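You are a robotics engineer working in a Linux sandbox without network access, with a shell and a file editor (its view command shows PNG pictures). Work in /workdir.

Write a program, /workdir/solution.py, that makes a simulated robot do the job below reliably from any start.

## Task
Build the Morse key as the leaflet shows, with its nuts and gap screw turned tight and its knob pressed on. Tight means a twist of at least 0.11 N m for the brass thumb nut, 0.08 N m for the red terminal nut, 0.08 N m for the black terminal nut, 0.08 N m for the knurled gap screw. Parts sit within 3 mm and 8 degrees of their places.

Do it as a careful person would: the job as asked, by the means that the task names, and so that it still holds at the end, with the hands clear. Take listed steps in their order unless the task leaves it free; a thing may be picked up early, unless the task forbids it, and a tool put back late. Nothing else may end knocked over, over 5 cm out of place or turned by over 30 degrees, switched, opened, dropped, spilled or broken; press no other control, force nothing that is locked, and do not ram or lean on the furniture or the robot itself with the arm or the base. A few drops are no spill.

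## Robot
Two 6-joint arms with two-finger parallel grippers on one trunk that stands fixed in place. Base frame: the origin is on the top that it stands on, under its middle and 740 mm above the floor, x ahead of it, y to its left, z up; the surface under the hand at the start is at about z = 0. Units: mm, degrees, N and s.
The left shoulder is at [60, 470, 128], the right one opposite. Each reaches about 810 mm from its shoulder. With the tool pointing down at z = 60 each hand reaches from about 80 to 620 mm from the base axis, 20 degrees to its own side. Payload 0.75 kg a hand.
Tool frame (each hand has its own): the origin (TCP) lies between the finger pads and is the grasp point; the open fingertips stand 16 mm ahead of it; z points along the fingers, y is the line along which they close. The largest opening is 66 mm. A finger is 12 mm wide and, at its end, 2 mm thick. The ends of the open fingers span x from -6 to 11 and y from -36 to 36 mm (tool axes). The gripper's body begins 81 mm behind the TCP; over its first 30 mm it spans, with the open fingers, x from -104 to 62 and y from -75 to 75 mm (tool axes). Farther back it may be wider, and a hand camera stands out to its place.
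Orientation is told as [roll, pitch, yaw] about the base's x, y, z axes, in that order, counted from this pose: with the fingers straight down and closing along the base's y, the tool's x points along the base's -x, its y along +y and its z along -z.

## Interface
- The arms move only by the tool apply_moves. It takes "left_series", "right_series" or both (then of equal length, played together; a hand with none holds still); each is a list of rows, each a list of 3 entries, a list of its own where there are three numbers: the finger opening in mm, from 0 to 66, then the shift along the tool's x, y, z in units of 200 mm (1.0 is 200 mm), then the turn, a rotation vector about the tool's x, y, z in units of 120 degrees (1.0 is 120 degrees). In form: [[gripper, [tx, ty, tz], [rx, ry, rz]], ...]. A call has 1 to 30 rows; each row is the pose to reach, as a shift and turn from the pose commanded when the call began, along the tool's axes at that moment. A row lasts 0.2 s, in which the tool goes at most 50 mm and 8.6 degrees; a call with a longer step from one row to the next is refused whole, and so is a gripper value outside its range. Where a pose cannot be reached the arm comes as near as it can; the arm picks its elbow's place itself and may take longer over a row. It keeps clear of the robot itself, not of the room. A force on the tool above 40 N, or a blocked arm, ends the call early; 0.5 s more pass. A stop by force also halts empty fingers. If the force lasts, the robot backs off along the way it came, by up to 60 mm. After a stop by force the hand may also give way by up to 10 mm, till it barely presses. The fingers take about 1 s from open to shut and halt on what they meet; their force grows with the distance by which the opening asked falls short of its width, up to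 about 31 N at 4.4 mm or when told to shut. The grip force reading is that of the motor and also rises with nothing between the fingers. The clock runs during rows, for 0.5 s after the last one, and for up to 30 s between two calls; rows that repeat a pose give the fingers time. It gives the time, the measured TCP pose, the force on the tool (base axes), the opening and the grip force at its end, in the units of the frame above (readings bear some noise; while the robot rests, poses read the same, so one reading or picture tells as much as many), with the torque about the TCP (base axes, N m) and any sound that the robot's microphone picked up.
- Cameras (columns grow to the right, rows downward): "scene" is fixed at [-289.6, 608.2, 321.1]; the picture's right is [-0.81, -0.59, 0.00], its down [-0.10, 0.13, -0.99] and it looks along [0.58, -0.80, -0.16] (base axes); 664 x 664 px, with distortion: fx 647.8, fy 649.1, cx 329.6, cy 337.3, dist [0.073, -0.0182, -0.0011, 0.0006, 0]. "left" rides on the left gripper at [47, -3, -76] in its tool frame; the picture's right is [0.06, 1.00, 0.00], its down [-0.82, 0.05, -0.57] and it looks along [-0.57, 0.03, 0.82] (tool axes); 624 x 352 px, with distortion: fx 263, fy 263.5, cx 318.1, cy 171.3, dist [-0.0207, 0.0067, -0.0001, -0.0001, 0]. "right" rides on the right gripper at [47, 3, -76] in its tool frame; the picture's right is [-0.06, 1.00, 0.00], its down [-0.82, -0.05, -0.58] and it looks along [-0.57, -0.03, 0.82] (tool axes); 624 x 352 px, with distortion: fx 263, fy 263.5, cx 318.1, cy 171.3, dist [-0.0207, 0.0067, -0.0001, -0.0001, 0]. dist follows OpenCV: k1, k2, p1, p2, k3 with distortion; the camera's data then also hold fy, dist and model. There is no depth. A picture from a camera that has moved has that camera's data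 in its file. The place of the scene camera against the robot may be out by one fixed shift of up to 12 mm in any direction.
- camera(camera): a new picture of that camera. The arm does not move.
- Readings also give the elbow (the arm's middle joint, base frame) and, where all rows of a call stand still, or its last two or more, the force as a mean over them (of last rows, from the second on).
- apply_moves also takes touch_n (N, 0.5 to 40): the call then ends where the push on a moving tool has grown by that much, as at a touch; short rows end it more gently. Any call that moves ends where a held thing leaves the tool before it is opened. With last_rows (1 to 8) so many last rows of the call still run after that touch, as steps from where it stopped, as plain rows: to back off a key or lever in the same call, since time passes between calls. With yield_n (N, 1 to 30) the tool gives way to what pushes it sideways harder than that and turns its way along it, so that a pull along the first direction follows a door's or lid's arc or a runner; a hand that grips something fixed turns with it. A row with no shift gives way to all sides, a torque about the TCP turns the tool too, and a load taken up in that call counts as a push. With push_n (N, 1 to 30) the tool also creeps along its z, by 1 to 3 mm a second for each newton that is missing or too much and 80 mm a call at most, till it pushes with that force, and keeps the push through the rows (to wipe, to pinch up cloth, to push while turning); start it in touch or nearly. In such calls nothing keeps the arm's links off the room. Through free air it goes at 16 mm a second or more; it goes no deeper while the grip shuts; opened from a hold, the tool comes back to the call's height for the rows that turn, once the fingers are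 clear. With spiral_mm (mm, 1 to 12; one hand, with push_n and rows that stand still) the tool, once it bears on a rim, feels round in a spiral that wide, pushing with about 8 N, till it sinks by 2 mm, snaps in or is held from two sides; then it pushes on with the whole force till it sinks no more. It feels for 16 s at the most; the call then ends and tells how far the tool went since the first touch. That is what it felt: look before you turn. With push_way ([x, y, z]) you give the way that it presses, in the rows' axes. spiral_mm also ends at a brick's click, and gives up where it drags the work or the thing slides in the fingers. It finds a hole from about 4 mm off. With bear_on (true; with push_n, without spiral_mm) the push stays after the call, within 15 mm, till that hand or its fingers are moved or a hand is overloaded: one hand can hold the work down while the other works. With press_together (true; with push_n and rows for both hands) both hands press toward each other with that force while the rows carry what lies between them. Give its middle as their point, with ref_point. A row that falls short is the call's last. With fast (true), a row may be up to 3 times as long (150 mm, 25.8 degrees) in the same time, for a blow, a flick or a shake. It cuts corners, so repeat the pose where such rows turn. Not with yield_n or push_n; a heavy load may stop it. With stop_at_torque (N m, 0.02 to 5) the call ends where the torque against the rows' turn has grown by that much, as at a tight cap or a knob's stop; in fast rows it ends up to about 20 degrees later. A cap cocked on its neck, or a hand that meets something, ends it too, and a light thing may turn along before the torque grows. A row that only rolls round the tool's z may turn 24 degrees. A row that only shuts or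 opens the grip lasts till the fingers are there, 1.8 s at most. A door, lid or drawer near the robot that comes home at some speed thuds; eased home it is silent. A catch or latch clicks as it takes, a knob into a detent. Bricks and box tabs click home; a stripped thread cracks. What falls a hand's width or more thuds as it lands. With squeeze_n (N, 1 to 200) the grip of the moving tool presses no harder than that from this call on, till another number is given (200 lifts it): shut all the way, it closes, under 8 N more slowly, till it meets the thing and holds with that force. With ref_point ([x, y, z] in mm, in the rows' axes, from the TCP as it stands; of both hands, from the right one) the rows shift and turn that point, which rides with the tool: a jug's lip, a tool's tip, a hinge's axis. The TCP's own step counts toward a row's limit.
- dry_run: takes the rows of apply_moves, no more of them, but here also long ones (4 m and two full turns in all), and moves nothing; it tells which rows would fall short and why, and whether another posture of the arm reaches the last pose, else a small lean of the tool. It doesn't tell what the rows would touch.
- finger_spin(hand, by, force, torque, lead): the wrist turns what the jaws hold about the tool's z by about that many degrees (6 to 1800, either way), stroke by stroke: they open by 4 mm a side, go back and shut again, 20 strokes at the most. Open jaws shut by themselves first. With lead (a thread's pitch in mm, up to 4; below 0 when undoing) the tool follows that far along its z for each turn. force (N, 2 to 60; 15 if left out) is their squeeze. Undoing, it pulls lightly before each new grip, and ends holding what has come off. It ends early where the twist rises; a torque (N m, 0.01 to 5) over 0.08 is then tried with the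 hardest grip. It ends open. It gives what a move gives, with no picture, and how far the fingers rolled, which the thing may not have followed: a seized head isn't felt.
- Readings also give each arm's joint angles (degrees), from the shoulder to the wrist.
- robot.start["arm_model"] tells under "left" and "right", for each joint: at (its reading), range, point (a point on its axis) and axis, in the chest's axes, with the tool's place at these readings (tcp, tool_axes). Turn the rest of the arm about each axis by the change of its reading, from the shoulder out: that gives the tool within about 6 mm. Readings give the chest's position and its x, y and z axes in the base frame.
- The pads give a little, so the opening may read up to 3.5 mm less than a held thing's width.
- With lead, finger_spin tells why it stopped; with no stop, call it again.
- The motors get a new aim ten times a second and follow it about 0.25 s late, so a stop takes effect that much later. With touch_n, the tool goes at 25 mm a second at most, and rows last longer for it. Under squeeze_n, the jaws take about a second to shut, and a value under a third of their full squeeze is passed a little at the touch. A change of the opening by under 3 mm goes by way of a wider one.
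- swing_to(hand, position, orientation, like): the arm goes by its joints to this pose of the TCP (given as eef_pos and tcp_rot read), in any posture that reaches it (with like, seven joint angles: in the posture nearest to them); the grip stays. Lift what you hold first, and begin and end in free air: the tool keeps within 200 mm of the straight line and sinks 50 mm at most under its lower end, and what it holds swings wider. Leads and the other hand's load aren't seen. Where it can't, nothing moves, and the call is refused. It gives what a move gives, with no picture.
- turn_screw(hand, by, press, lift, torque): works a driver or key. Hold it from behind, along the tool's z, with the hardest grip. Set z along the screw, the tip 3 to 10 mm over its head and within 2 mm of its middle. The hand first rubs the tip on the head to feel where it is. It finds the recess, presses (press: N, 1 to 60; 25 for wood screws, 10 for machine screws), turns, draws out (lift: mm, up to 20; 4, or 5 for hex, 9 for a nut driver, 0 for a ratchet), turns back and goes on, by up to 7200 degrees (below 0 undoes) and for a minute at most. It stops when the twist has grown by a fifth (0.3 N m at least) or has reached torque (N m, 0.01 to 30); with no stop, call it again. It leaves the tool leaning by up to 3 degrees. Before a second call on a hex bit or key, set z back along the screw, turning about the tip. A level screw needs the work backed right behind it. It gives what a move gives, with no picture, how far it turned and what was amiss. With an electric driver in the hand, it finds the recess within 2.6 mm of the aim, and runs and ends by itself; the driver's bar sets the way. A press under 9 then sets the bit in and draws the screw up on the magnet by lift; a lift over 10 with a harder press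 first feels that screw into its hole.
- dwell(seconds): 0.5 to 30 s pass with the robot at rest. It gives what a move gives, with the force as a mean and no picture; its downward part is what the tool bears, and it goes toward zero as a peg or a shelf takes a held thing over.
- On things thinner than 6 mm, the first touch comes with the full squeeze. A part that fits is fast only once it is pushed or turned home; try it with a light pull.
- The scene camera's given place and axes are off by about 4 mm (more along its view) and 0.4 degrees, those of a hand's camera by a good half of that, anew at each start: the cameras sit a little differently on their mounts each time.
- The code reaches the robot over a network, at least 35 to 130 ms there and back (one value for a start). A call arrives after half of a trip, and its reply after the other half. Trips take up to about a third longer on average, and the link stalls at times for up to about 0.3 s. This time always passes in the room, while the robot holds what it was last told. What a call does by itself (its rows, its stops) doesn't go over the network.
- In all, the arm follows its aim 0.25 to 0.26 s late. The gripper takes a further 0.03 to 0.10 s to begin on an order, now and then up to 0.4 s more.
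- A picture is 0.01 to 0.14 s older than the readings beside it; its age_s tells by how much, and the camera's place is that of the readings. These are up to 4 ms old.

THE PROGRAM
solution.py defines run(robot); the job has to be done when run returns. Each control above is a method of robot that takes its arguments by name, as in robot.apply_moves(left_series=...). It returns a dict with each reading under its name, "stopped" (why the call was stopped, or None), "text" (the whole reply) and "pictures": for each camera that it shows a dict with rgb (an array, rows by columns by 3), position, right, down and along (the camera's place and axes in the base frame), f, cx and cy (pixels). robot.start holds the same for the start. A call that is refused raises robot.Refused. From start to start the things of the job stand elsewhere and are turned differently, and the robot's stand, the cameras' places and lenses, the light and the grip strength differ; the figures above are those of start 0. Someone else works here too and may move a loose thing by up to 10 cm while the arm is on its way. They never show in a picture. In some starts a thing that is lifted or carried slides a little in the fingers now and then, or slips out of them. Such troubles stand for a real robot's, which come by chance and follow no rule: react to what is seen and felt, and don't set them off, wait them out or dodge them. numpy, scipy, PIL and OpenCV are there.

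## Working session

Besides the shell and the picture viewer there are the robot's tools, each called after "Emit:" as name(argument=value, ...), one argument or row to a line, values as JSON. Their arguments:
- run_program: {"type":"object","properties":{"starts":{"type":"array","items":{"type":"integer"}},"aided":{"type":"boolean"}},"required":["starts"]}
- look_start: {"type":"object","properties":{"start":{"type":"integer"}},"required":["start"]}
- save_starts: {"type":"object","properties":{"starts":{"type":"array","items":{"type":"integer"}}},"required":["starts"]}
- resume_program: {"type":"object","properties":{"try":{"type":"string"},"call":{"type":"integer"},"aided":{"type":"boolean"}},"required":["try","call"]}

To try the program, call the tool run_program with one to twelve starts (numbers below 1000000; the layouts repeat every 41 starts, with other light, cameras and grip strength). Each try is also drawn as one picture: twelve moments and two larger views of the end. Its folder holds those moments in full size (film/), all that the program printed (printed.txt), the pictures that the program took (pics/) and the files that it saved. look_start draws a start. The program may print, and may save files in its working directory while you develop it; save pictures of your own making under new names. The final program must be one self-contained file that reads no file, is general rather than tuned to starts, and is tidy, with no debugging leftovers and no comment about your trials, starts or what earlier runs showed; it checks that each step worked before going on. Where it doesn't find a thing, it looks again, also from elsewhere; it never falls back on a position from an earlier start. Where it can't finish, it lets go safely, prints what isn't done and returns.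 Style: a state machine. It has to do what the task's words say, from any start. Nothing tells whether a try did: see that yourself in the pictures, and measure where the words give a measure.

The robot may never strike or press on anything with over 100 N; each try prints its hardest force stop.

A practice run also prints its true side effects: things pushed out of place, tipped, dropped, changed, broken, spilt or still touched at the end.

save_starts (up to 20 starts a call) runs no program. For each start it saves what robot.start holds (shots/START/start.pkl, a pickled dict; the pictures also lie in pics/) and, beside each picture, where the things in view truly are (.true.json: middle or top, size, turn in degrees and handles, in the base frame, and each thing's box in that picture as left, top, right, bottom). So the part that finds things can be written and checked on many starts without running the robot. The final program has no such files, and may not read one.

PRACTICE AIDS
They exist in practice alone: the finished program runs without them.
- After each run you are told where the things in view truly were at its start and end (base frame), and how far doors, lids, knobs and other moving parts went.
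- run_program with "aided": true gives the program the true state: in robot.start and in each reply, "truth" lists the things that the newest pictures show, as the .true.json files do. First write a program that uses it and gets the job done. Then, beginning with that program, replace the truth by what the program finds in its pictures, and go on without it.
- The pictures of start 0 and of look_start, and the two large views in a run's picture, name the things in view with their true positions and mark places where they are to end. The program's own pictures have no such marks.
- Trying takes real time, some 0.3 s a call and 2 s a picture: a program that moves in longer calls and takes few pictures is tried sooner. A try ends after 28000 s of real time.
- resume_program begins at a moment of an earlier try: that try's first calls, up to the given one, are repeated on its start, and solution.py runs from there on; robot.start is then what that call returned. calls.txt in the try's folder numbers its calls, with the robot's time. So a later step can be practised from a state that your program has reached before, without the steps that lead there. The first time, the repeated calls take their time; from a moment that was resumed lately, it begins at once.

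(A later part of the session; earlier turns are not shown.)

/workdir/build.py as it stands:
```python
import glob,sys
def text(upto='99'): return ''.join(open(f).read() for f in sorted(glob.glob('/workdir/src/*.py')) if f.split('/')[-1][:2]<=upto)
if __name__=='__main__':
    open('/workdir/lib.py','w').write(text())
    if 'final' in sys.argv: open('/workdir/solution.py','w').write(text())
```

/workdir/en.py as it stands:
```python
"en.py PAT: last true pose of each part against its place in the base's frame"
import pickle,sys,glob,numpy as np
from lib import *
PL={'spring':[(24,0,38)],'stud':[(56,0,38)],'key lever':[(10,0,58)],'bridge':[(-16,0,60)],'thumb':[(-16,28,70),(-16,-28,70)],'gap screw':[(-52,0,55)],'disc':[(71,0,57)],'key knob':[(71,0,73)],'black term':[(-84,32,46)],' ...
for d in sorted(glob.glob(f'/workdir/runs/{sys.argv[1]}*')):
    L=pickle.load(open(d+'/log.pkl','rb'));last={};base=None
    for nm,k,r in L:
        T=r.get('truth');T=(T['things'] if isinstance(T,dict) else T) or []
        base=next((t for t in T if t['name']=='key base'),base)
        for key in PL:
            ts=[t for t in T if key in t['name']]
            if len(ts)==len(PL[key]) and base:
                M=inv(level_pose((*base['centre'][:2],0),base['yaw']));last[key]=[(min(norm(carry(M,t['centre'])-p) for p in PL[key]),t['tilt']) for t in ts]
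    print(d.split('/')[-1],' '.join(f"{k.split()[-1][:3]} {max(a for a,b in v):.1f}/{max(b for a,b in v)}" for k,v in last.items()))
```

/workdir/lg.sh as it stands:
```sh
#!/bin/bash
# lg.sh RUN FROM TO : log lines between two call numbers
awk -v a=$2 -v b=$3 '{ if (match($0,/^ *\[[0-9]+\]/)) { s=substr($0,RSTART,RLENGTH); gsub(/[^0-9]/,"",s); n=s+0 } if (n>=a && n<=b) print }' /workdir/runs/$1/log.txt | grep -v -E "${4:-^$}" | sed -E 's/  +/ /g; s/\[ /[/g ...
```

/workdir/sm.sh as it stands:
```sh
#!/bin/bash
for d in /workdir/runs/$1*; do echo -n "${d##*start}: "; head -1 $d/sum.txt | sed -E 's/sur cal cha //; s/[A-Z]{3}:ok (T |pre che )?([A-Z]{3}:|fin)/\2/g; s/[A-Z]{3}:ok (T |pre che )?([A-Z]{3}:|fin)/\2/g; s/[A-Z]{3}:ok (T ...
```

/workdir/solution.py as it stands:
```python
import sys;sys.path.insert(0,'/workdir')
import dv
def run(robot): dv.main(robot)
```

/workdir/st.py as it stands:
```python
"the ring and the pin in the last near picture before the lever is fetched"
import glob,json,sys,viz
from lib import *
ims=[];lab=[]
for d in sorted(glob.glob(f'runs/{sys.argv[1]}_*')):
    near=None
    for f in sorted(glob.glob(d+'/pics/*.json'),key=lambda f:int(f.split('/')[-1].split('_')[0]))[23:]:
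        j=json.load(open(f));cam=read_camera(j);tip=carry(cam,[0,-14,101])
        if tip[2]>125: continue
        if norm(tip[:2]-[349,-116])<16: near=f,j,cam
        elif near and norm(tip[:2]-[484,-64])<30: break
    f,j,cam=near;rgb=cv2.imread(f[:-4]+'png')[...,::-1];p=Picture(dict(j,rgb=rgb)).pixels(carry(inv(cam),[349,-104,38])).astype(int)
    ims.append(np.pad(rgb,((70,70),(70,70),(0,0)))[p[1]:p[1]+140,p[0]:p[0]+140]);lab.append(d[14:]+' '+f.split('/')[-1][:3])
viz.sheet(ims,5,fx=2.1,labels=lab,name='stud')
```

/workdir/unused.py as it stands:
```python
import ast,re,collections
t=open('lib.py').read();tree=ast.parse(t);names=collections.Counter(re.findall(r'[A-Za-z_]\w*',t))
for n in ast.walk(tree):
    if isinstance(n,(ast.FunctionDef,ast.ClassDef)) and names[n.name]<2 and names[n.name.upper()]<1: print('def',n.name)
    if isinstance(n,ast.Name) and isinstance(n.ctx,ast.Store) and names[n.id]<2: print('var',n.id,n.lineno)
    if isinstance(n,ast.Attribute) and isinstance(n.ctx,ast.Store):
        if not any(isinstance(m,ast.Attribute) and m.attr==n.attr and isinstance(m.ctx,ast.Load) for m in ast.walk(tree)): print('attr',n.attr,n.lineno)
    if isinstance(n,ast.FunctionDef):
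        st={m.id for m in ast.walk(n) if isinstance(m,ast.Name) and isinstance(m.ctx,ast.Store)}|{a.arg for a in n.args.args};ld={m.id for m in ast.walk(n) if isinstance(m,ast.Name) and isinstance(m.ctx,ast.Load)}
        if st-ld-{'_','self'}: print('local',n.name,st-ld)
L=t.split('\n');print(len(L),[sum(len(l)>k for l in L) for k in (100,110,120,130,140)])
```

Emit:
run_program(
  starts=[465,469,464,473,452,451,454,477,488,453,455,456],
  aided=true,
)

```text
start 465: the program ran to its end; ended at 1683 s after 1035 calls; force stops 0; side effects: none; picture: runs/050_start465/film.png
truly, at the start (base frame, mm): contact stud middle [485.0, 184.0, 16.0], turned -12.0 degrees; coil spring middle [507.0, 90.0, 16.0], turned 143.0 degrees; key lever middle [484.0, -64.0, 32.0], turned -90.0 degrees; bearing bridge middle [419.0, 126.0, 22.0], turned -90.0 degrees; finger disc middle [444.0, -239.0, 21.0], turned -90.0 degrees; brass thumb nut middle [270.0, 238.0, 9.0], turned 6.0 degrees; brass thumb nut middle [390.0, 213.0, 16.0], turned 144.0 degrees; knurled gap screw middle [198.0, -267.0, 16.0], turned -94.0 degrees; key knob middle [135.0, 17.0, 14.0], turned -140.0 degrees; red terminal nut middle [124.0, -99.0, 9.0], turned 81.0 degrees; black terminal nut middle [274.0, -81.0, 18.0], turned 69.0 degrees; key base middle [349.0, -60.0, 43.0], turned -90.0 degrees; green work board middle [374.0, -64.0, 14.0], turned -90.0 degrees; orange t-shirt middle [278.0, 398.0, 51.0]; morse key leaflet middle [652.0, 12.0, 133.0], turned -91.0 degrees; green t-shirt middle [328.0, -518.0, 42.0]
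truly, at the end (base frame, mm): key lever middle [350.0, -70.0, 58.0], turned -91.0 degrees; bearing bridge middle [350.0, -45.0, 60.0], turned 0.0 degrees; finger disc middle [348.0, -131.0, 57.0], turned 163.0 degrees; brass thumb nut middle [378.0, -45.0, 70.0], turned -158.0 degrees; knurled gap screw middle [351.0, -9.0, 55.0], turned -96.0 degrees; key knob middle [348.0, -131.0, 73.0], turned 65.0 degrees; red terminal nut middle [318.0, 23.0, 46.0], turned 82.0 degrees; black terminal nut middle [382.0, 23.0, 46.0], turned 98.0 degrees; orange t-shirt middle [278.0, 398.0, 51.0]; green t-shirt middle [328.0, -518.0, 42.0]; folded blue t-shirt middle [583.0, 387.0, 29.0], turned -89.0 degrees; folded blue t-shirt middle [588.0, 393.0, 10.0], turned -91.0 degrees; key base middle [350.0, -61.0, 43.0], turned -90.0 degrees; green work board middle [375.0, -65.0, 14.0], turned -90.0 degrees
left 0

start 469: the program ran to its end; ended at 1521 s after 987 calls; force stops 0; side effects: none; picture: runs/050_start469/film.png
truly, at the start (base frame, mm): contact stud middle [512.0, 155.0, 16.0], turned 142.0 degrees; coil spring middle [418.0, -134.0, 16.0], turned 161.0 degrees; key lever middle [484.0, -64.0, 32.0], turned -90.0 degrees; bearing bridge middle [419.0, 126.0, 22.0], turned -90.0 degrees; finger disc middle [444.0, -239.0, 21.0], turned -90.0 degrees; brass thumb nut middle [259.0, 97.0, 16.0], turned 165.0 degrees; brass thumb nut middle [492.0, 112.0, 16.0], turned 171.0 degrees; knurled gap screw middle [266.0, -175.0, 25.0], turned 23.0 degrees; key knob middle [407.0, -433.0, 12.0], turned 0.0 degrees; red terminal nut middle [193.0, -224.0, 8.0], turned 80.0 degrees; black terminal nut middle [345.0, -326.0, 18.0], turned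 35.0 degrees; grey caddy middle [319.0, 688.0, 21.0], turned -90.0 degrees; green t-shirt middle [328.0, -518.0, 42.0]; orange t-shirt middle [278.0, 398.0, 51.0]; folded blue t-shirt middle [583.0, 387.0, 29.0], turned -89.0 degrees; folded blue t-shirt middle [588.0, 393.0, 10.0], turned -91.0 degrees
truly, at the end (base frame, mm): contact stud middle [350.0, -116.0, 38.0], turned -25.0 degrees; coil spring middle [350.0, -84.0, 38.0], turned -157.0 degrees; key lever middle [350.0, -69.0, 58.0], turned -90.0 degrees; bearing bridge middle [350.0, -44.0, 60.0], turned -179.0 degrees; finger disc middle [350.0, -130.0, 57.0], turned 164.0 degrees; brass thumb nut middle [322.0, -44.0, 70.0], turned 75.0 degrees; brass thumb nut middle [378.0, -44.0, 70.0], turned 128.0 degrees; knurled gap screw middle [349.0, -8.0, 55.0], turned -10.0 degrees; key knob middle [350.0, -130.0, 73.0], turned 136.0 degrees; red terminal nut middle [318.0, 24.0, 46.0], turned 82.0 degrees; black terminal nut middle [382.0, 24.0, 46.0], turned 37.0 degrees; orange t-shirt middle [278.0, 398.0, 51.0]; green t-shirt middle [328.0, -518.0, 42.0]; folded blue t-shirt middle [583.0, 387.0, 29.0], turned -89.0 degrees; folded blue t-shirt middle [588.0, 393.0, 10.0], turned -91.0 degrees; key base middle [350.0, -60.0, 43.0], turned -90.0 degrees
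left 0

start 464: the program ran to its end; ended at 1600 s after 1056 calls; force stops 0; side effects: none; picture: runs/050_start464/film.png
truly, at the start (base frame, mm): contact stud middle [548.0, -70.0, 6.0], turned -62.0 degrees; key lever middle [484.0, -64.0, 32.0], turned -90.0 degrees; bearing bridge middle [419.0, 126.0, 22.0], turned -90.0 degrees; finger disc middle [444.0, -239.0, 21.0], turned -90.0 degrees; brass thumb nut middle [478.0, 92.0, 16.0], turned 83.0 degrees; knurled gap screw middle [446.0, -319.0, 25.0], turned 7.0 degrees; key knob middle [223.0, -245.0, 23.0], turned -104.0 degrees; red terminal nut middle [395.0, -333.0, 18.0], turned -176.0 degrees; black terminal nut middle [419.0, -106.0, 18.0], turned 116.0 degrees; grey caddy middle [319.0, 688.0, 21.0], turned -90.0 degrees; green t-shirt middle [328.0, -518.0, 42.0]; orange t-shirt middle [278.0, 398.0, 51.0]; white divider middle [524.0, 928.0, 39.0], turned -90.0 degrees; folded blue t-shirt middle [583.0, 387.0, 29.0], turned -89.0 degrees; folded blue t-shirt middle [588.0, 393.0, 10.0], turned -91.0 degrees; key base middle [349.0, -60.0, 43.0], turned -90.0 degrees
truly, at the end (base frame, mm): contact stud middle [350.0, -116.0, 38.0], turned -179.0 degrees; key lever middle [349.0, -69.0, 58.0], turned -90.0 degrees; bearing bridge middle [350.0, -43.0, 60.0], turned 0.0 degrees; finger disc middle [349.0, -130.0, 57.0], turned 164.0 degrees; brass thumb nut middle [321.0, -44.0, 70.0], turned -148.0 degrees; brass thumb nut middle [377.0, -44.0, 70.0], turned 116.0 degrees; knurled gap screw middle [350.0, -8.0, 55.0], turned -57.0 degrees; key knob middle [349.0, -130.0, 73.0], turned -13.0 degrees; red terminal nut middle [317.0, 24.0, 46.0], turned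 87.0 degrees; black terminal nut middle [381.0, 24.0, 46.0], turned -9.0 degrees; orange t-shirt middle [278.0, 398.0, 51.0]; green t-shirt middle [328.0, -518.0, 42.0]; folded blue t-shirt middle [583.0, 387.0, 29.0], turned -89.0 degrees; folded blue t-shirt middle [588.0, 393.0, 10.0], turned -91.0 degrees; key base middle [349.0, -60.0, 43.0], turned -90.0 degrees; green work board middle [375.0, -64.0, 14.0], turned -90.0 degrees
left 0

start 473: the program ran to its end; ended at 1372 s after 909 calls; force stops 0; side effects: none; picture: runs/050_start473/film.png
truly, at the start (base frame, mm): contact stud middle [116.0, -123.0, 7.0], turned -55.0 degrees; coil spring middle [220.0, -29.0, 16.0], turned 32.0 degrees; key lever middle [484.0, -64.0, 32.0], turned -90.0 degrees; bearing bridge middle [419.0, 126.0, 22.0], turned -90.0 degrees; finger disc middle [444.0, -239.0, 21.0], turned -90.0 degrees; brass thumb nut middle [476.0, 119.0, 16.0], turned -133.0 degrees; brass thumb nut middle [248.0, 77.0, 16.0], turned 27.0 degrees; knurled gap screw middle [539.0, -69.0, 16.0], turned -178.0 degrees; key knob middle [229.0, -350.0, 23.0], turned -109.0 degrees; red terminal nut middle [303.0, -371.0, 9.0], turned 89.0 degrees; black terminal nut middle [482.0, -193.0, 18.0], turned 56.0 degrees; grey caddy middle [319.0, 688.0, 21.0], turned -90.0 degrees; orange t-shirt middle [278.0, 398.0, 51.0]; green t-shirt middle [329.0, -518.0, 42.0]; key base middle [349.0, -60.0, 43.0], turned -90.0 degrees; folded blue t-shirt middle [582.0, 387.0, 29.0], turned -89.0 degrees
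truly, at the end (base frame, mm): contact stud middle [349.0, -116.0, 38.0], turned -69.0 degrees; coil spring middle [349.0, -84.0, 38.0], turned -159.0 degrees; key lever middle [348.0, -69.0, 58.0], turned -90.0 degrees; bearing bridge middle [349.0, -44.0, 60.0], turned 1.0 degrees; finger disc middle [348.0, -130.0, 57.0], turned 165.0 degrees; brass thumb nut middle [376.0, -43.0, 70.0], turned -156.0 degrees; brass thumb nut middle [320.0, -44.0, 70.0], turned 30.0 degrees; knurled gap screw middle [348.0, -8.0, 55.0], turned -119.0 degrees; key knob middle [349.0, -130.0, 73.0], turned -19.0 degrees; red terminal nut middle [316.0, 24.0, 46.0], turned -89.0 degrees; black terminal nut middle [380.0, 25.0, 46.0], turned 85.0 degrees; orange t-shirt middle [278.0, 398.0, 51.0]; green t-shirt middle [329.0, -518.0, 42.0]; folded blue t-shirt middle [582.0, 387.0, 29.0], turned -89.0 degrees; folded blue t-shirt middle [588.0, 394.0, 10.0], turned -91.0 degrees; key base middle [349.0, -60.0, 43.0], turned -89.0 degrees
left 0

start 452: the program ran to its end; ended at 1598 s after 1059 calls; force stops 0; side effects: none; picture: runs/050_start452/film.png
truly, at the start (base frame, mm): contact stud middle [192.0, 5.0, 7.0], turned 95.0 degrees; coil spring middle [268.0, 46.0, 16.0], turned -117.0 degrees; key lever middle [484.0, -64.0, 32.0], turned -90.0 degrees; bearing bridge middle [419.0, 126.0, 22.0], turned -90.0 degrees; finger disc middle [444.0, -239.0, 21.0], turned -90.0 degrees; brass thumb nut middle [495.0, 37.0, 16.0], turned 80.0 degrees; brass thumb nut middle [195.0, 42.0, 7.0], turned -128.0 degrees; knurled gap screw middle [219.0, -134.0, 25.0], turned -110.0 degrees; key knob middle [156.0, -143.0, 14.0], turned -180.0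 degrees; red terminal nut middle [443.0, -287.0, 18.0], turned -7.0 degrees; black terminal nut middle [417.0, -338.0, 18.0], turned 102.0 degrees; orange t-shirt middle [278.0, 398.0, 51.0]; key base middle [349.0, -60.0, 43.0], turned -90.0 degrees; folded blue t-shirt middle [582.0, 387.0, 29.0], turned -89.0 degrees; green work board middle [374.0, -64.0, 14.0], turned -90.0 degrees; folded blue t-shirt middle [588.0, 394.0, 10.0], turned -91.0 degrees
truly, at the end (base frame, mm): key lever middle [349.0, -70.0, 58.0], turned -91.0 degrees; bearing bridge middle [350.0, -46.0, 60.0], turned -180.0 degrees; finger disc middle [348.0, -131.0, 57.0], turned 117.0 degrees; brass thumb nut middle [321.0, -45.0, 70.0], turned 50.0 degrees; brass thumb nut middle [377.0, -45.0, 70.0], turned -125.0 degrees; knurled gap screw middle [350.0, -9.0, 55.0], turned 116.0 degrees; key knob middle [348.0, -131.0, 73.0], turned -90.0 degrees; red terminal nut middle [317.0, 23.0, 46.0], turned 22.0 degrees; black terminal nut middle [381.0, 23.0, 46.0], turned -36.0 degrees; orange t-shirt middle [278.0, 398.0, 51.0]; green t-shirt middle [329.0, -518.0, 42.0]; folded blue t-shirt middle [582.0, 387.0, 29.0], turned -89.0 degrees; folded blue t-shirt middle [588.0, 394.0, 10.0], turned -91.0 degrees; key base middle [349.0, -61.0, 43.0], turned -90.0 degrees; green work board middle [375.0, -65.0, 14.0], turned -90.0 degrees; morse key leaflet middle [657.0, -89.0, 133.0], turned -89.0 degrees
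left 0

start 451: the program ran to its end; ended at 1583 s after 1038 calls; force stops 0; side effects: none; picture: runs/050_start451/film.png
truly, at the start (base frame, mm): contact stud middle [217.0, -4.0, 16.0], turned -116.0 degrees; coil spring middle [353.0, 84.0, 16.0], turned -118.0 degrees; key lever middle [484.0, -64.0, 32.0], turned -90.0 degrees; bearing bridge middle [419.0, 126.0, 22.0], turned -90.0 degrees; finger disc middle [444.0, -239.0, 21.0], turned -90.0 degrees; brass thumb nut middle [200.0, -172.0, 9.0], turned 78.0 degrees; brass thumb nut middle [128.0, -58.0, 7.0], turned 174.0 degrees; knurled gap screw middle [397.0, -237.0, 25.0], turned -43.0 degrees; key knob middle [518.0, -260.0, 23.0], turned -104.0 degrees; red terminal nut middle [549.0, -126.0, 9.0], turned -91.0 degrees; black terminal nut middle [267.0, -15.0, 18.0], turned -167.0 degrees; key base middle [349.0, -60.0, 43.0], turned -90.0 degrees; green work board middle [374.0, -64.0, 14.0], turned -90.0 degrees; morse key leaflet middle [664.0, -70.0, 133.0], turned -89.0 degrees; orange t-shirt middle [278.0, 398.0, 51.0]; green t-shirt middle [328.0, -518.0, 42.0]
truly, at the end (base frame, mm): contact stud middle [350.0, -117.0, 38.0], turned 57.0 degrees; coil spring middle [350.0, -85.0, 38.0], turned -77.0 degrees; key lever middle [349.0, -70.0, 58.0], turned -91.0 degrees; bearing bridge middle [350.0, -45.0, 60.0], turned 0.0 degrees; finger disc middle [348.0, -131.0, 57.0], turned 162.0 degrees; brass thumb nut middle [321.0, -45.0, 70.0], turned -65.0 degrees; brass thumb nut middle [377.0, -45.0, 70.0], turned 130.0 degrees; knurled gap screw middle [350.0, -9.0, 55.0], turned -104.0 degrees; key knob middle [348.0, -131.0, 73.0], turned 118.0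 degrees; red terminal nut middle [317.0, 23.0, 46.0], turned -129.0 degrees; black terminal nut middle [381.0, 23.0, 46.0], turned 150.0 degrees; orange t-shirt middle [278.0, 398.0, 51.0]; green t-shirt middle [328.0, -518.0, 42.0]; folded blue t-shirt middle [583.0, 387.0, 29.0], turned -89.0 degrees; key base middle [349.0, -61.0, 43.0], turned -90.0 degrees; green work board middle [375.0, -65.0, 14.0], turned -90.0 degrees
left 0

start 454: the program ran to its end; ended at 1535 s after 1029 calls; force stops 0; side effects: none; picture: runs/050_start454/film.png
truly, at the start (base frame, mm): contact stud middle [419.0, 44.0, 16.0], turned -164.0 degrees; coil spring middle [369.0, 161.0, 16.0], turned 97.0 degrees; key lever middle [484.0, -64.0, 32.0], turned -90.0 degrees; bearing bridge middle [419.0, 126.0, 22.0], turned -90.0 degrees; finger disc middle [444.0, -239.0, 21.0], turned -90.0 degrees; brass thumb nut middle [200.0, -40.0, 7.0], turned 34.0 degrees; brass thumb nut middle [547.0, 112.0, 9.0], turned -90.0 degrees; knurled gap screw middle [200.0, -269.0, 16.0], turned 172.0 degrees; key knob middle [250.0, -106.0, 23.0], turned 44.0 degrees; red terminal nut middle [118.0, -51.0, 9.0], turned -29.0 degrees; black terminal nut middle [432.0, -159.0, 18.0], turned 121.0 degrees; key base middle [349.0, -60.0, 43.0], turned -90.0 degrees; green work board middle [374.0, -64.0, 14.0], turned -90.0 degrees; orange t-shirt middle [278.0, 398.0, 51.0]; morse key leaflet middle [663.0, -31.0, 133.0], turned -90.0 degrees; green t-shirt middle [329.0, -518.0, 42.0]
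truly, at the end (base frame, mm): key lever middle [349.0, -68.0, 58.0], turned -90.0 degrees; bearing bridge middle [350.0, -44.0, 60.0], turned 0.0 degrees; finger disc middle [349.0, -129.0, 57.0], turned 136.0 degrees; brass thumb nut middle [377.0, -44.0, 70.0], turned 35.0 degrees; brass thumb nut middle [321.0, -44.0, 70.0], turned 93.0 degrees; knurled gap screw middle [349.0, -7.0, 55.0], turned 86.0 degrees; key knob middle [350.0, -129.0, 73.0], turned 129.0 degrees; red terminal nut middle [318.0, 24.0, 46.0], turned 17.0 degrees; black terminal nut middle [382.0, 24.0, 46.0], turned -175.0 degrees; orange t-shirt middle [278.0, 398.0, 51.0]; green t-shirt middle [329.0, -518.0, 42.0]; folded blue t-shirt middle [582.0, 387.0, 29.0], turned -89.0 degrees; folded blue t-shirt middle [588.0, 394.0, 10.0], turned -91.0 degrees; key base middle [349.0, -60.0, 43.0], turned -90.0 degrees; green work board middle [374.0, -64.0, 14.0], turned -90.0 degrees
left 0

start 477: the program ran to its end; ended at 1544 s after 1042 calls; force stops 0; side effects: none; picture: runs/050_start477/film.png
truly, at the start (base frame, mm): contact stud middle [367.0, 106.0, 16.0], turned 77.0 degrees; coil spring middle [338.0, 157.0, 16.0], turned -164.0 degrees; key lever middle [484.0, -64.0, 32.0], turned -90.0 degrees; bearing bridge middle [419.0, 126.0, 22.0], turned -90.0 degrees; finger disc middle [444.0, -239.0, 21.0], turned -90.0 degrees; brass thumb nut middle [244.0, 183.0, 16.0], turned -139.0 degrees; brass thumb nut middle [171.0, 113.0, 7.0], turned -108.0 degrees; knurled gap screw middle [183.0, 20.0, 16.0], turned -43.0 degrees; key knob middle [169.0, -333.0, 13.0], turned 1.0 degrees; red terminal nut middle [234.0, -9.0, 18.0], turned -148.0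 degrees; black terminal nut middle [525.0, -251.0, 18.0], turned -158.0 degrees; key base middle [349.0, -60.0, 43.0], turned -90.0 degrees; green work board middle [374.0, -64.0, 14.0], turned -90.0 degrees; green t-shirt middle [328.0, -518.0, 42.0]; morse key leaflet middle [652.0, -31.0, 133.0], turned -90.0 degrees; orange t-shirt middle [278.0, 398.0, 51.0]
truly, at the end (base frame, mm): coil spring middle [350.0, -85.0, 38.0], turned -132.0 degrees; key lever middle [350.0, -69.0, 58.0], turned -89.0 degrees; bearing bridge middle [350.0, -45.0, 60.0], turned 0.0 degrees; finger disc middle [351.0, -130.0, 57.0], turned 135.0 degrees; brass thumb nut middle [322.0, -45.0, 70.0], turned -106.0 degrees; brass thumb nut middle [378.0, -45.0, 70.0], turned -158.0 degrees; knurled gap screw middle [349.0, -8.0, 55.0], turned -27.0 degrees; key knob middle [351.0, -130.0, 73.0], turned -1.0 degrees; red terminal nut middle [318.0, 23.0, 46.0], turned 80.0 degrees; black terminal nut middle [382.0, 23.0, 46.0], turned -128.0 degrees; orange t-shirt middle [278.0, 398.0, 51.0]; green t-shirt middle [328.0, -518.0, 42.0]; folded blue t-shirt middle [583.0, 387.0, 29.0], turned -89.0 degrees; folded blue t-shirt middle [588.0, 393.0, 10.0], turned -91.0 degrees; key base middle [350.0, -61.0, 43.0], turned -90.0 degrees; green work board middle [374.0, -64.0, 14.0], turned -90.0 degrees
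left 0

start 488: the program ran to its end; ended at 1399 s after 953 calls; force stops 0; side effects: none; picture: runs/050_start488/film.png
truly, at the start (base frame, mm): contact stud middle [452.0, 187.0, 16.0], turned -158.0 degrees; coil spring middle [198.0, 193.0, 7.0], turned 65.0 degrees; key lever middle [484.0, -64.0, 32.0], turned -90.0 degrees; bearing bridge middle [419.0, 126.0, 22.0], turned -90.0 degrees; finger disc middle [444.0, -239.0, 21.0], turned -90.0 degrees; brass thumb nut middle [272.0, -23.0, 16.0], turned 17.0 degrees; brass thumb nut middle [343.0, 235.0, 9.0], turned 52.0 degrees; knurled gap screw middle [200.0, -228.0, 16.0], turned 144.0 degrees; key knob middle [272.0, -102.0, 23.0], turned 19.0 degrees; red terminal nut middle [292.0, -307.0, 18.0], turned 69.0 degrees; black terminal nut middle [229.0, -57.0, 18.0], turned -110.0 degrees; key base middle [349.0, -60.0, 43.0], turned -90.0 degrees; green work board middle [374.0, -64.0, 14.0], turned -90.0 degrees; orange t-shirt middle [278.0, 398.0, 51.0]; morse key leaflet middle [658.0, -17.0, 133.0], turned -90.0 degrees; green t-shirt middle [328.0, -518.0, 42.0]
truly, at the end (base frame, mm): contact stud middle [350.0, -117.0, 38.0], turned -39.0 degrees; key lever middle [349.0, -70.0, 58.0], turned -91.0 degrees; bearing bridge middle [350.0, -45.0, 60.0], turned 0.0 degrees; finger disc middle [348.0, -131.0, 57.0], turned 164.0 degrees; brass thumb nut middle [378.0, -45.0, 70.0], turned 0.0 degrees; brass thumb nut middle [322.0, -45.0, 70.0], turned -77.0 degrees; knurled gap screw middle [350.0, -9.0, 55.0], turned 167.0 degrees; key knob middle [348.0, -131.0, 73.0], turned -88.0 degrees; red terminal nut middle [318.0, 23.0, 46.0], turned -20.0 degrees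; black terminal nut middle [382.0, 23.0, 46.0], turned -125.0 degrees; orange t-shirt middle [278.0, 398.0, 51.0]; green t-shirt middle [328.0, -518.0, 42.0]; folded blue t-shirt middle [583.0, 387.0, 29.0], turned -89.0 degrees; key base middle [350.0, -61.0, 43.0], turned -90.0 degrees; green work board middle [374.0, -65.0, 14.0], turned -90.0 degrees
left 0

start 453: the program ran to its end; ended at 1368 s after 926 calls; force stops 0; side effects: none; picture: runs/050_start453/film.png
truly, at the start (base frame, mm): contact stud middle [525.0, -52.0, 16.0], turned -177.0 degrees; coil spring middle [368.0, 182.0, 16.0], turned -97.0 degrees; key lever middle [484.0, -64.0, 32.0], turned -90.0 degrees; bearing bridge middle [419.0, 126.0, 22.0], turned -90.0 degrees; finger disc middle [444.0, -239.0, 21.0], turned -90.0 degrees; brass thumb nut middle [346.0, 128.0, 16.0], turned 100.0 degrees; brass thumb nut middle [216.0, 126.0, 16.0], turned -37.0 degrees; knurled gap screw middle [395.0, -246.0, 25.0], turned -108.0 degrees; key knob middle [306.0, -318.0, 23.0], turned -86.0 degrees; black terminal nut middle [486.0, -170.0, 18.0], turned -169.0 degrees; key base middle [349.0, -60.0, 43.0], turned -90.0 degrees; green t-shirt middle [328.0, -518.0, 42.0]; green work board middle [374.0, -64.0, 14.0], turned -90.0 degrees; morse key leaflet middle [658.0, -94.0, 133.0], turned -90.0 degrees; orange t-shirt middle [278.0, 398.0, 51.0]
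truly, at the end (base frame, mm): key lever middle [349.0, -69.0, 58.0], turned -91.0 degrees; bearing bridge middle [349.0, -43.0, 60.0], turned 0.0 degrees; finger disc middle [348.0, -130.0, 57.0], turned 159.0 degrees; brass thumb nut middle [377.0, -44.0, 70.0], turned 138.0 degrees; brass thumb nut middle [321.0, -44.0, 70.0], turned 61.0 degrees; knurled gap screw middle [350.0, -8.0, 55.0], turned 154.0 degrees; key knob middle [348.0, -130.0, 73.0], turned -2.0 degrees; red terminal nut middle [316.0, 24.0, 46.0], turned 178.0 degrees; black terminal nut middle [380.0, 24.0, 46.0], turned -139.0 degrees; orange t-shirt middle [278.0, 398.0, 51.0]; green t-shirt middle [328.0, -518.0, 42.0]; folded blue t-shirt middle [583.0, 387.0, 29.0], turned -89.0 degrees; folded blue t-shirt middle [588.0, 393.0, 10.0], turned -91.0 degrees; key base middle [349.0, -60.0, 43.0], turned -90.0 degrees; green work board middle [375.0, -64.0, 14.0], turned -90.0 degrees; morse key leaflet middle [658.0, -94.0, 133.0], turned -90.0 degrees
left 0

start 455: the program ran to its end; ended at 1580 s after 976 calls; force stops 0; side effects: none; picture: runs/050_start455/film.png
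truly, at the start (base frame, mm): contact stud middle [370.0, 133.0, 16.0], turned 123.0 degrees; coil spring middle [164.0, -35.0, 7.0], turned -58.0 degrees; key lever middle [484.0, -64.0, 32.0], turned -90.0 degrees; bearing bridge middle [419.0, 126.0, 22.0], turned -90.0 degrees; finger disc middle [444.0, -239.0, 21.0], turned -90.0 degrees; brass thumb nut middle [183.0, -207.0, 7.0], turned 167.0 degrees; brass thumb nut middle [432.0, 64.0, 16.0], turned -90.0 degrees; knurled gap screw middle [262.0, -366.0, 16.0], turned -58.0 degrees; key knob middle [260.0, -121.0, 23.0], turned -169.0 degrees; red terminal nut middle [169.0, 77.0, 9.0], turned 43.0 degrees; black terminal nut middle [126.0, -271.0, 9.0], turned 4.0 degrees; key base middle [349.0, -60.0, 43.0], turned -90.0 degrees; green work board middle [374.0, -64.0, 14.0], turned -90.0 degrees; morse key leaflet middle [651.0, -56.0, 133.0], turned -90.0 degrees; orange t-shirt middle [278.0, 398.0, 51.0]; green t-shirt middle [329.0, -518.0, 42.0]
truly, at the end (base frame, mm): contact stud middle [349.0, -115.0, 38.0], turned -55.0 degrees; key lever middle [349.0, -68.0, 58.0], turned -90.0 degrees; bearing bridge middle [350.0, -43.0, 60.0], turned 0.0 degrees; finger disc middle [349.0, -129.0, 57.0], turned 165.0 degrees; brass thumb nut middle [321.0, -43.0, 70.0], turned 131.0 degrees; brass thumb nut middle [377.0, -43.0, 70.0], turned -96.0 degrees; knurled gap screw middle [349.0, -7.0, 55.0], turned 2.0 degrees; key knob middle [349.0, -129.0, 73.0], turned -80.0 degrees; red terminal nut middle [318.0, 25.0, 46.0], turned -33.0 degrees; black terminal nut middle [382.0, 25.0, 46.0], turned -110.0 degrees; orange t-shirt middle [278.0, 398.0, 51.0]; green t-shirt middle [329.0, -518.0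, 42.0]; folded blue t-shirt middle [582.0, 387.0, 29.0], turned -89.0 degrees; key base middle [349.0, -59.0, 43.0], turned -90.0 degrees; green work board middle [374.0, -64.0, 14.0], turned -90.0 degrees
left 0

start 456: the program ran to its end; ended at 1520 s after 995 calls; force stops 0; side effects: none; picture: runs/050_start456/film.png
truly, at the start (base frame, mm): contact stud middle [377.0, 165.0, 16.0], turned -88.0 degrees; coil spring middle [263.0, 200.0, 16.0], turned 41.0 degrees; key lever middle [484.0, -64.0, 32.0], turned -90.0 degrees; bearing bridge middle [419.0, 126.0, 22.0], turned -90.0 degrees; finger disc middle [444.0, -239.0, 21.0], turned -90.0 degrees; brass thumb nut middle [138.0, -174.0, 7.0], turned -25.0 degrees; brass thumb nut middle [271.0, 163.0, 16.0], turned 60.0 degrees; knurled gap screw middle [204.0, -315.0, 16.0], turned -58.0 degrees; key knob middle [372.0, -353.0, 23.0], turned 90.0 degrees; red terminal nut middle [384.0, -211.0, 18.0], turned 110.0 degrees; black terminal nut middle [256.0, -339.0, 18.0], turned 55.0 degrees; key base middle [349.0, -60.0, 43.0], turned -90.0 degrees; green work board middle [374.0, -64.0, 14.0], turned -90.0 degrees; green t-shirt middle [328.0, -518.0, 42.0]; morse key leaflet middle [662.0, -148.0, 133.0], turned -92.0 degrees; orange t-shirt middle [278.0, 398.0, 51.0]
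truly, at the end (base frame, mm): key lever middle [349.0, -70.0, 58.0], turned -91.0 degrees; bearing bridge middle [349.0, -45.0, 60.0], turned 0.0 degrees; finger disc middle [348.0, -131.0, 57.0], turned 164.0 degrees; brass thumb nut middle [378.0, -45.0, 70.0], turned 26.0 degrees; brass thumb nut middle [322.0, -45.0, 70.0], turned -109.0 degrees; knurled gap screw middle [351.0, -9.0, 55.0], turned -78.0 degrees; key knob middle [348.0, -131.0, 73.0], turned 177.0 degrees; red terminal nut middle [318.0, 23.0, 46.0], turned 66.0 degrees; black terminal nut middle [382.0, 23.0, 46.0], turned 26.0 degrees; orange t-shirt middle [278.0, 398.0, 51.0]; green t-shirt middle [328.0, -518.0, 42.0]; folded blue t-shirt middle [583.0, 387.0, 29.0], turned -89.0 degrees; folded blue t-shirt middle [588.0, 393.0, 10.0], turned -91.0 degrees; key base middle [350.0, -61.0, 43.0], turned -90.0 degrees; green work board middle [374.0, -65.0, 14.0], turned -90.0 degrees; morse key leaflet middle [662.0, -148.0, 133.0], turned -92.0 degrees
left 0
```

```bash
cd /workdir; W=420 ./sm.sh 050; python3 en.py 050 2>&1 | cut -c1-220 | tail -30; python3 st.py 050 2>&1 | tail -3
```

```text
451: ok BRA:see gra set ok T RED:see gra set see gra set ok T fin  t=1583 cpu=153 left 0
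452: ok CON:see gra set see gra set ok GAP:see gra gra gra see see gra ins ins che T fin  t=1598 cpu=168 left 0
  525:the fingers didn't close on it|557:it didn't go in
453: ok KNO:ok pre che fin  t=1368 cpu=128 left 0
454: ok BRA:see gra set see gra set ok T fin  t=1534 cpu=148 left 0
455: ok CON:see gra set ok BRA:see gra ins ins che T fin  t=1580 cpu=140 left 0
  248:it didn't go in
456: ok CON:see gra set ok BRI:see gra gra ins che BRA:see gra ins rec see gra set ok T fin  t=1520 cpu=154 left 0
  360:stopped in row 10 (right hand): the held thing|361:it has left the fingers
464: ok CON:see see see sur cha see gra gra set see gra set see gra set ok GAP:see gra ins ins che T fin  t=1600 cpu=188 left 0
  82:NP|84:NP|86:NP|632:it didn't go in
465: see gra ok CON:see gra set see gra gra gra ins che BRI:see gra gra ins che BRA:see gra set see gra set ok T KNO:ok pre che pre che fin  t=1683 cpu=163 left 0
  48:it is gone|778:it wasn't heard to snap on
469: see gra see ok CON:see gra set ok KNO:see gra set ok pre che RED:see gra set ok T fin  t=1521 cpu=160 left 0
  48:it is gone|51:NP
473: ok KNO:ok fin  t=1372 cpu=128 left 0
477: ok CON:see gra set ok KNO:see gra gra set see gra set ok pre che fin  t=1544 cpu=154 left 0
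488: ok CON:see gra set ok BLA:ok T fin  t=1399 cpu=141 left 0
050_start451 spr 1.0/0 stu 1.0/0 lev 1.0/0 bri 1.0/0 thu 0.0/0 scr 1.0/0 dis 1.4/0 kno 1.4/0 ter 0.0/0 ter 0.0/0
050_start452 spr 1.0/0 stu 1.0/0 lev 1.0/0 bri 1.4/0 thu 0.0/0 scr 1.0/0 dis 1.4/0 kno 1.4/0 ter 0.0/0 ter 0.0/0
050_start453 spr 1.0/0 stu 1.0/0 lev 1.0/0 bri 1.0/0 thu 0.0/0 scr 1.0/0 dis 1.4/0 kno 1.4/0 ter 1.0/0 ter 1.0/0
050_start454 spr 1.0/0 stu 1.4/0 lev 2.0/0 bri 1.0/0 thu 0.0/0 scr 1.0/0 dis 2.0/0 kno 2.2/0 ter 1.0/0 ter 1.0/0
050_start455 spr 1.0/0 stu 0.0/0 lev 1.0/0 bri 1.0/0 thu 0.0/0 scr 0.0/0 dis 1.0/0 kno 1.0/0 ter 1.0/0 ter 1.0/0
050_start456 spr 0.0/0 stu 0.0/0 lev 1.4/0 bri 1.0/0 thu 0.0/0 scr 1.0/0 dis 2.2/0 kno 2.2/0 ter 0.0/0 ter 0.0/0
050_start464 stu 1.0/0 lev 1.0/0 bri 1.4/0 scr 1.0/0 dis 1.0/0 kno 1.0/0 ter 0.0/0 ter 0.0/0 spr 1.0/0 thu 0.0/0
050_start465 spr 0.0/0 stu 0.0/0 lev 1.0/0 bri 0.0/0 thu 0.0/0 scr 1.0/0 dis 2.2/0 kno 2.2/0 ter 0.0/0 ter 0.0/0
050_start469 spr 0.0/0 stu 0.0/0 lev 1.0/0 bri 0.0/0 thu 0.0/0 scr 1.0/0 dis 1.0/0 kno 1.0/0 ter 0.0/0 ter 0.0/0
050_start473 spr 0.4/0 stu 1.0/0 lev 1.5/0 bri 0.3/0 thu 0.9/0 scr 0.1/0 dis 2.4/0 kno 1.6/0 ter 0.7/0 ter 0.7/0
050_start477 spr 0.0/0 stu 1.0/0 lev 2.0/0 bri 0.0/0 thu 0.0/0 scr 1.4/0 dis 2.2/0 kno 2.2/0 ter 0.0/0 ter 0.0/0
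050_start488 spr 0.0/0 stu 0.0/0 lev 1.4/0 bri 0.0/0 thu 0.0/0 scr 0.0/0 dis 2.2/0 kno 2.2/0 ter 0.0/0 ter 0.0/0
```

View /workdir/pics/stud.png

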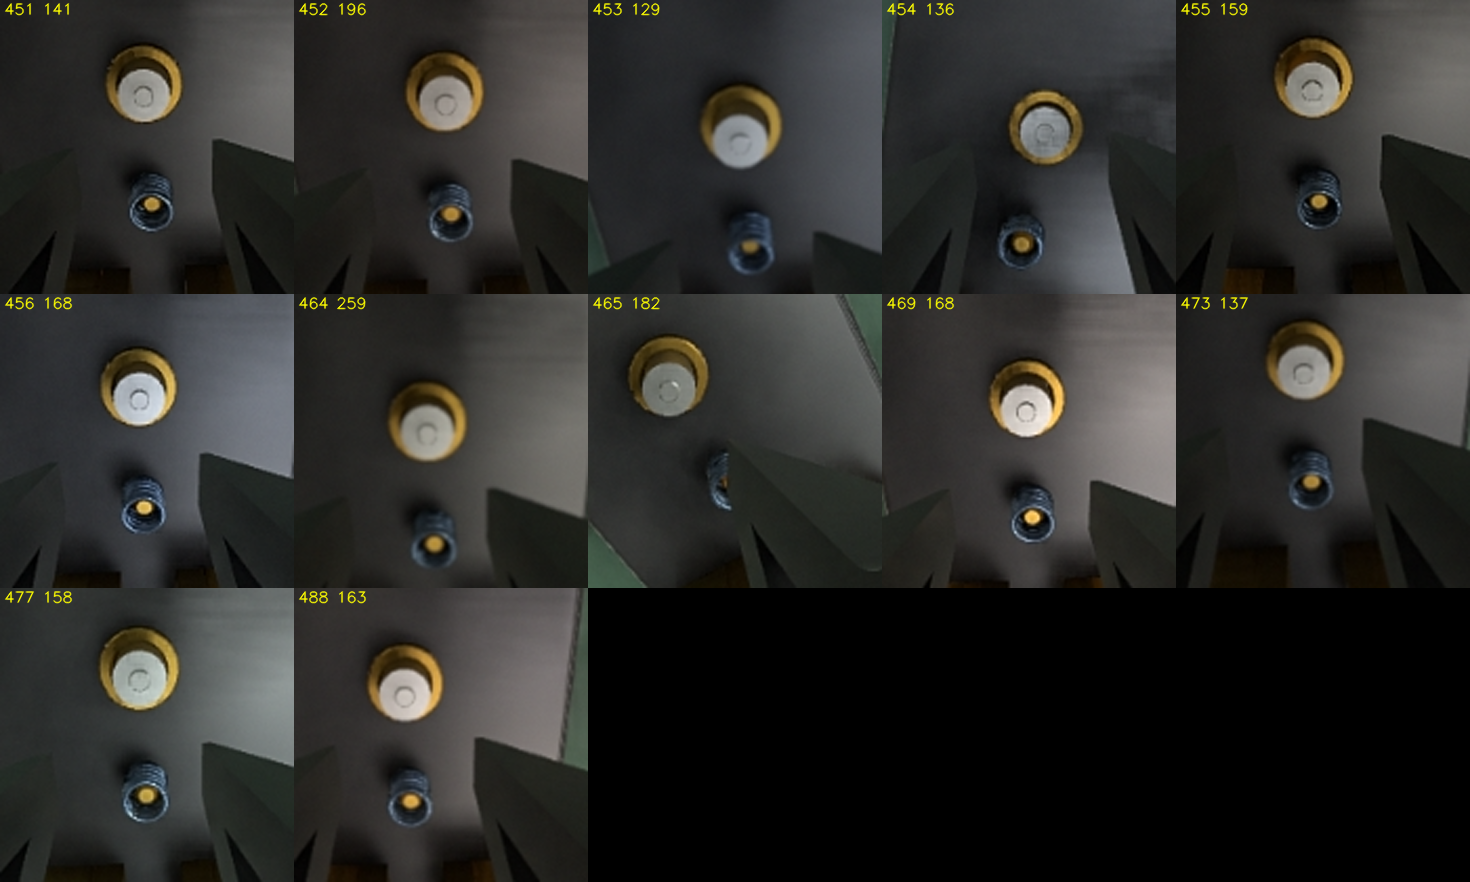

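```bash
cd /workdir; python3 build.py final; python3 unused.py | head; awk 'length>120' solution.py; python3 -m pyflakes solution.py 2>&1 | head -5; cp solution.py keep/sol_051.py; cp -r src /tmp/src_051; wc solution.py; W=170 ./lg.sh 050_start452 515 560 "base|settle|lever q"; W=170 ./lg.sh 050_start465 755 800 "base|settle|lever q"
```

```text
def __len__
2336 [220, 122, 0, 0, 0]
python3.13: No module named pyflakes
  2335  13859 115145 solution.py
 [517] seen s8 q0.12 c [227.2 -29.7 15.2] tilt 74 true [219, -134, 25] z0 9.0 tilt 0 yaw -110.0
 [519] seen s8 q0.11 c [227.1 -29.5 15.1] tilt 74 true [219, -134, 25] z0 9.0 tilt 0 yaw -110.0
 [524] shut gap 0.0
gap screw: the fingers didn't close on it
[526] t=822 gap screw: SEEK
[526] t=822 gap screw: SEEK
 [529] identify gap screw s13 c [226. -137.1 24.6] tilt 0 head -0 true [219, -134, 25] z0 9.0 tilt 0 yaw -110.0
[529] t=830 gap screw: GRASP
 plan right yaw 75 lean 0 grip 0 open 34 cost 0.0 joints [64. 12. 110. 1. 58. -13.] 1.1s
 [531] seen s20 q0.50 c [226. -137.2 23.8] tilt 0 true [219, -134, 25] z0 9.0 tilt 0 yaw -110.0
 [533] seen s17 q0.41 c [225.9 -137. 23.5] tilt 0 true [219, -134, 25] z0 9.0 tilt 0 yaw -110.0
 [537] shut gap 16.6
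 [538] seen s3 q0.24 c [224.5 -136.6 24. ] tilt 1 true [219, -134, 25] z0 9.0 tilt 2 yaw -110.0
 [538] seen s9 q0.30 c [224.7 -135.8 23.9] tilt 4 true [219, -134, 25] z0 9.0 tilt 2 yaw -110.0
[539] t=849 gap screw: INSERT
 [541] seen s15 q0.35 c [356.1 -13.7 86.4] tilt 1 key [-51.2 -1.5 61.5] true [347, -8, 87] z0 71.0 tilt 4 yaw 85.0
 [541] seen s15 q0.35 c [356.1 -13.7 86.4] tilt 1 key [-51.2 -1.5 61.5] true [347, -8, 87] z0 71.0 tilt 4 yaw 85.0
 [544] seen s16 q0.36 c [357.8 -12.8 79.4] tilt 1 key [-52.2 0.1 54.4] true [349, -7, 80] z0 63.0 tilt 4 yaw 85.0
 [544] seen s15 q0.35 c [357.8 -12.6 79.6] tilt 0 key [-52.4 0.1 54.6] true [349, -7, 80] z0 63.0 tilt 4 yaw 85.0
 [550] bear_down x1 miss [-0.7 -0.6 2. ] P0 lead -6 tilt 0.5 r57
 stir 1.4 h 42.0 miss [0.3 0.3] P-1 lead -9 tilt 0.8
 stir 2.0 h 42.9 miss [0.9 0.5] P-3 lead -8 tilt 0.8
 stir 2.6 h 42.8 miss [2.3 -0.9] P-3 lead -8 tilt 0.8
 [555] bear_down x2 miss [0.8 -2.5 -6.8] P6 lead -4 tilt 0.3 r58
 stir 0.9 h 40.9 miss [0.4 -1. ] P1 lead -4 tilt 0.8
 [557] bear_down x1 miss [0.3 -1.1 -6.4] P5 lead -1 tilt 0.8 r59
gap screw: it didn't go in
 push -2 z 85.6 P0 lead -8 tilt 0.8
[559] t=878 gap screw: INSERT
 [765] bear_down x2 miss [-1.2 -1.2 -7.4] P5 lead -2 tilt 0.6 r84
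 push 6 z 102.6 P8 lead 2 tilt 0.8
 push 8 z 102.5 P11 lead 4 tilt 1.1
 push 10 z 102.5 P14 lead 7 tilt 1.3
 push 12 z 102.5 P12 lead 9 tilt 1.5
 push 14 z 102.5 P16 lead 11 tilt 1.5
 push 16 z 102.4 P17 lead 13 tilt 1.6
 push 18 z 102.4 P24 lead 15 tilt 1.7
 push 20 z 102.5 P24 lead 18 tilt 1.7
 push 22 z 102.4 P25 lead 20 tilt 1.8
 push 24 z 102.4 P28 lead 22 tilt 1.8
 push 0 z 102.6 P4 lead -4 tilt 1.9
knob: it wasn't heard to snap on
[778] t=1270 knob: CHECK
 [779] seen s25 q0.29 c [354.5 -126.2 75.7] tilt 1 key [70.6 1.4 52.8] true [351, -130, 74] z0 60.0 tilt 0 yaw 68.0
 [779] seen s32 q0.33 c [354.3 -126.6 77.1] tilt 4 key [70.2 1. 54.2] true [351, -130, 74] z0 60.0 tilt 0 yaw 68.0
[779] t=1270 knob: PRESS
 [782] shut gap 0.0
 [791] bear_down x4 miss [-1.2 -1.5 -7.2] P8 lead 3 tilt 0.3 r83
 push 6 z 102.6 P5 lead 2 tilt 0.2
 push 8 z 102.5 P7 lead 4 tilt 0.1
 push 10 z 102.5 P7 lead 7 tilt 0.2
 ## heard: snap
 push 12 z 102.5 P10 lead 9 tilt 0.4
 push 0 z 102.6 P-0 lead -4 tilt 0.7
[798] t=1291 knob: CHECK
 [799] seen s28 q0.32 c [354.6 -126.4 75.5] tilt 2 key [70.6 1.9 52.5] true [351, -130, 73] z0 59.0 tilt 0 yaw 67.0
 [799] seen s32 q0.34 c [354.5 -126.4 76.1] tilt 4 key [70.2 1.7 53.1] true [351, -130, 73] z0 59.0 tilt 0 yaw 67.0
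[799] t=1291 knob: NEXT
knob: done
[799] t=1291 black terminal nut: SEEK
```

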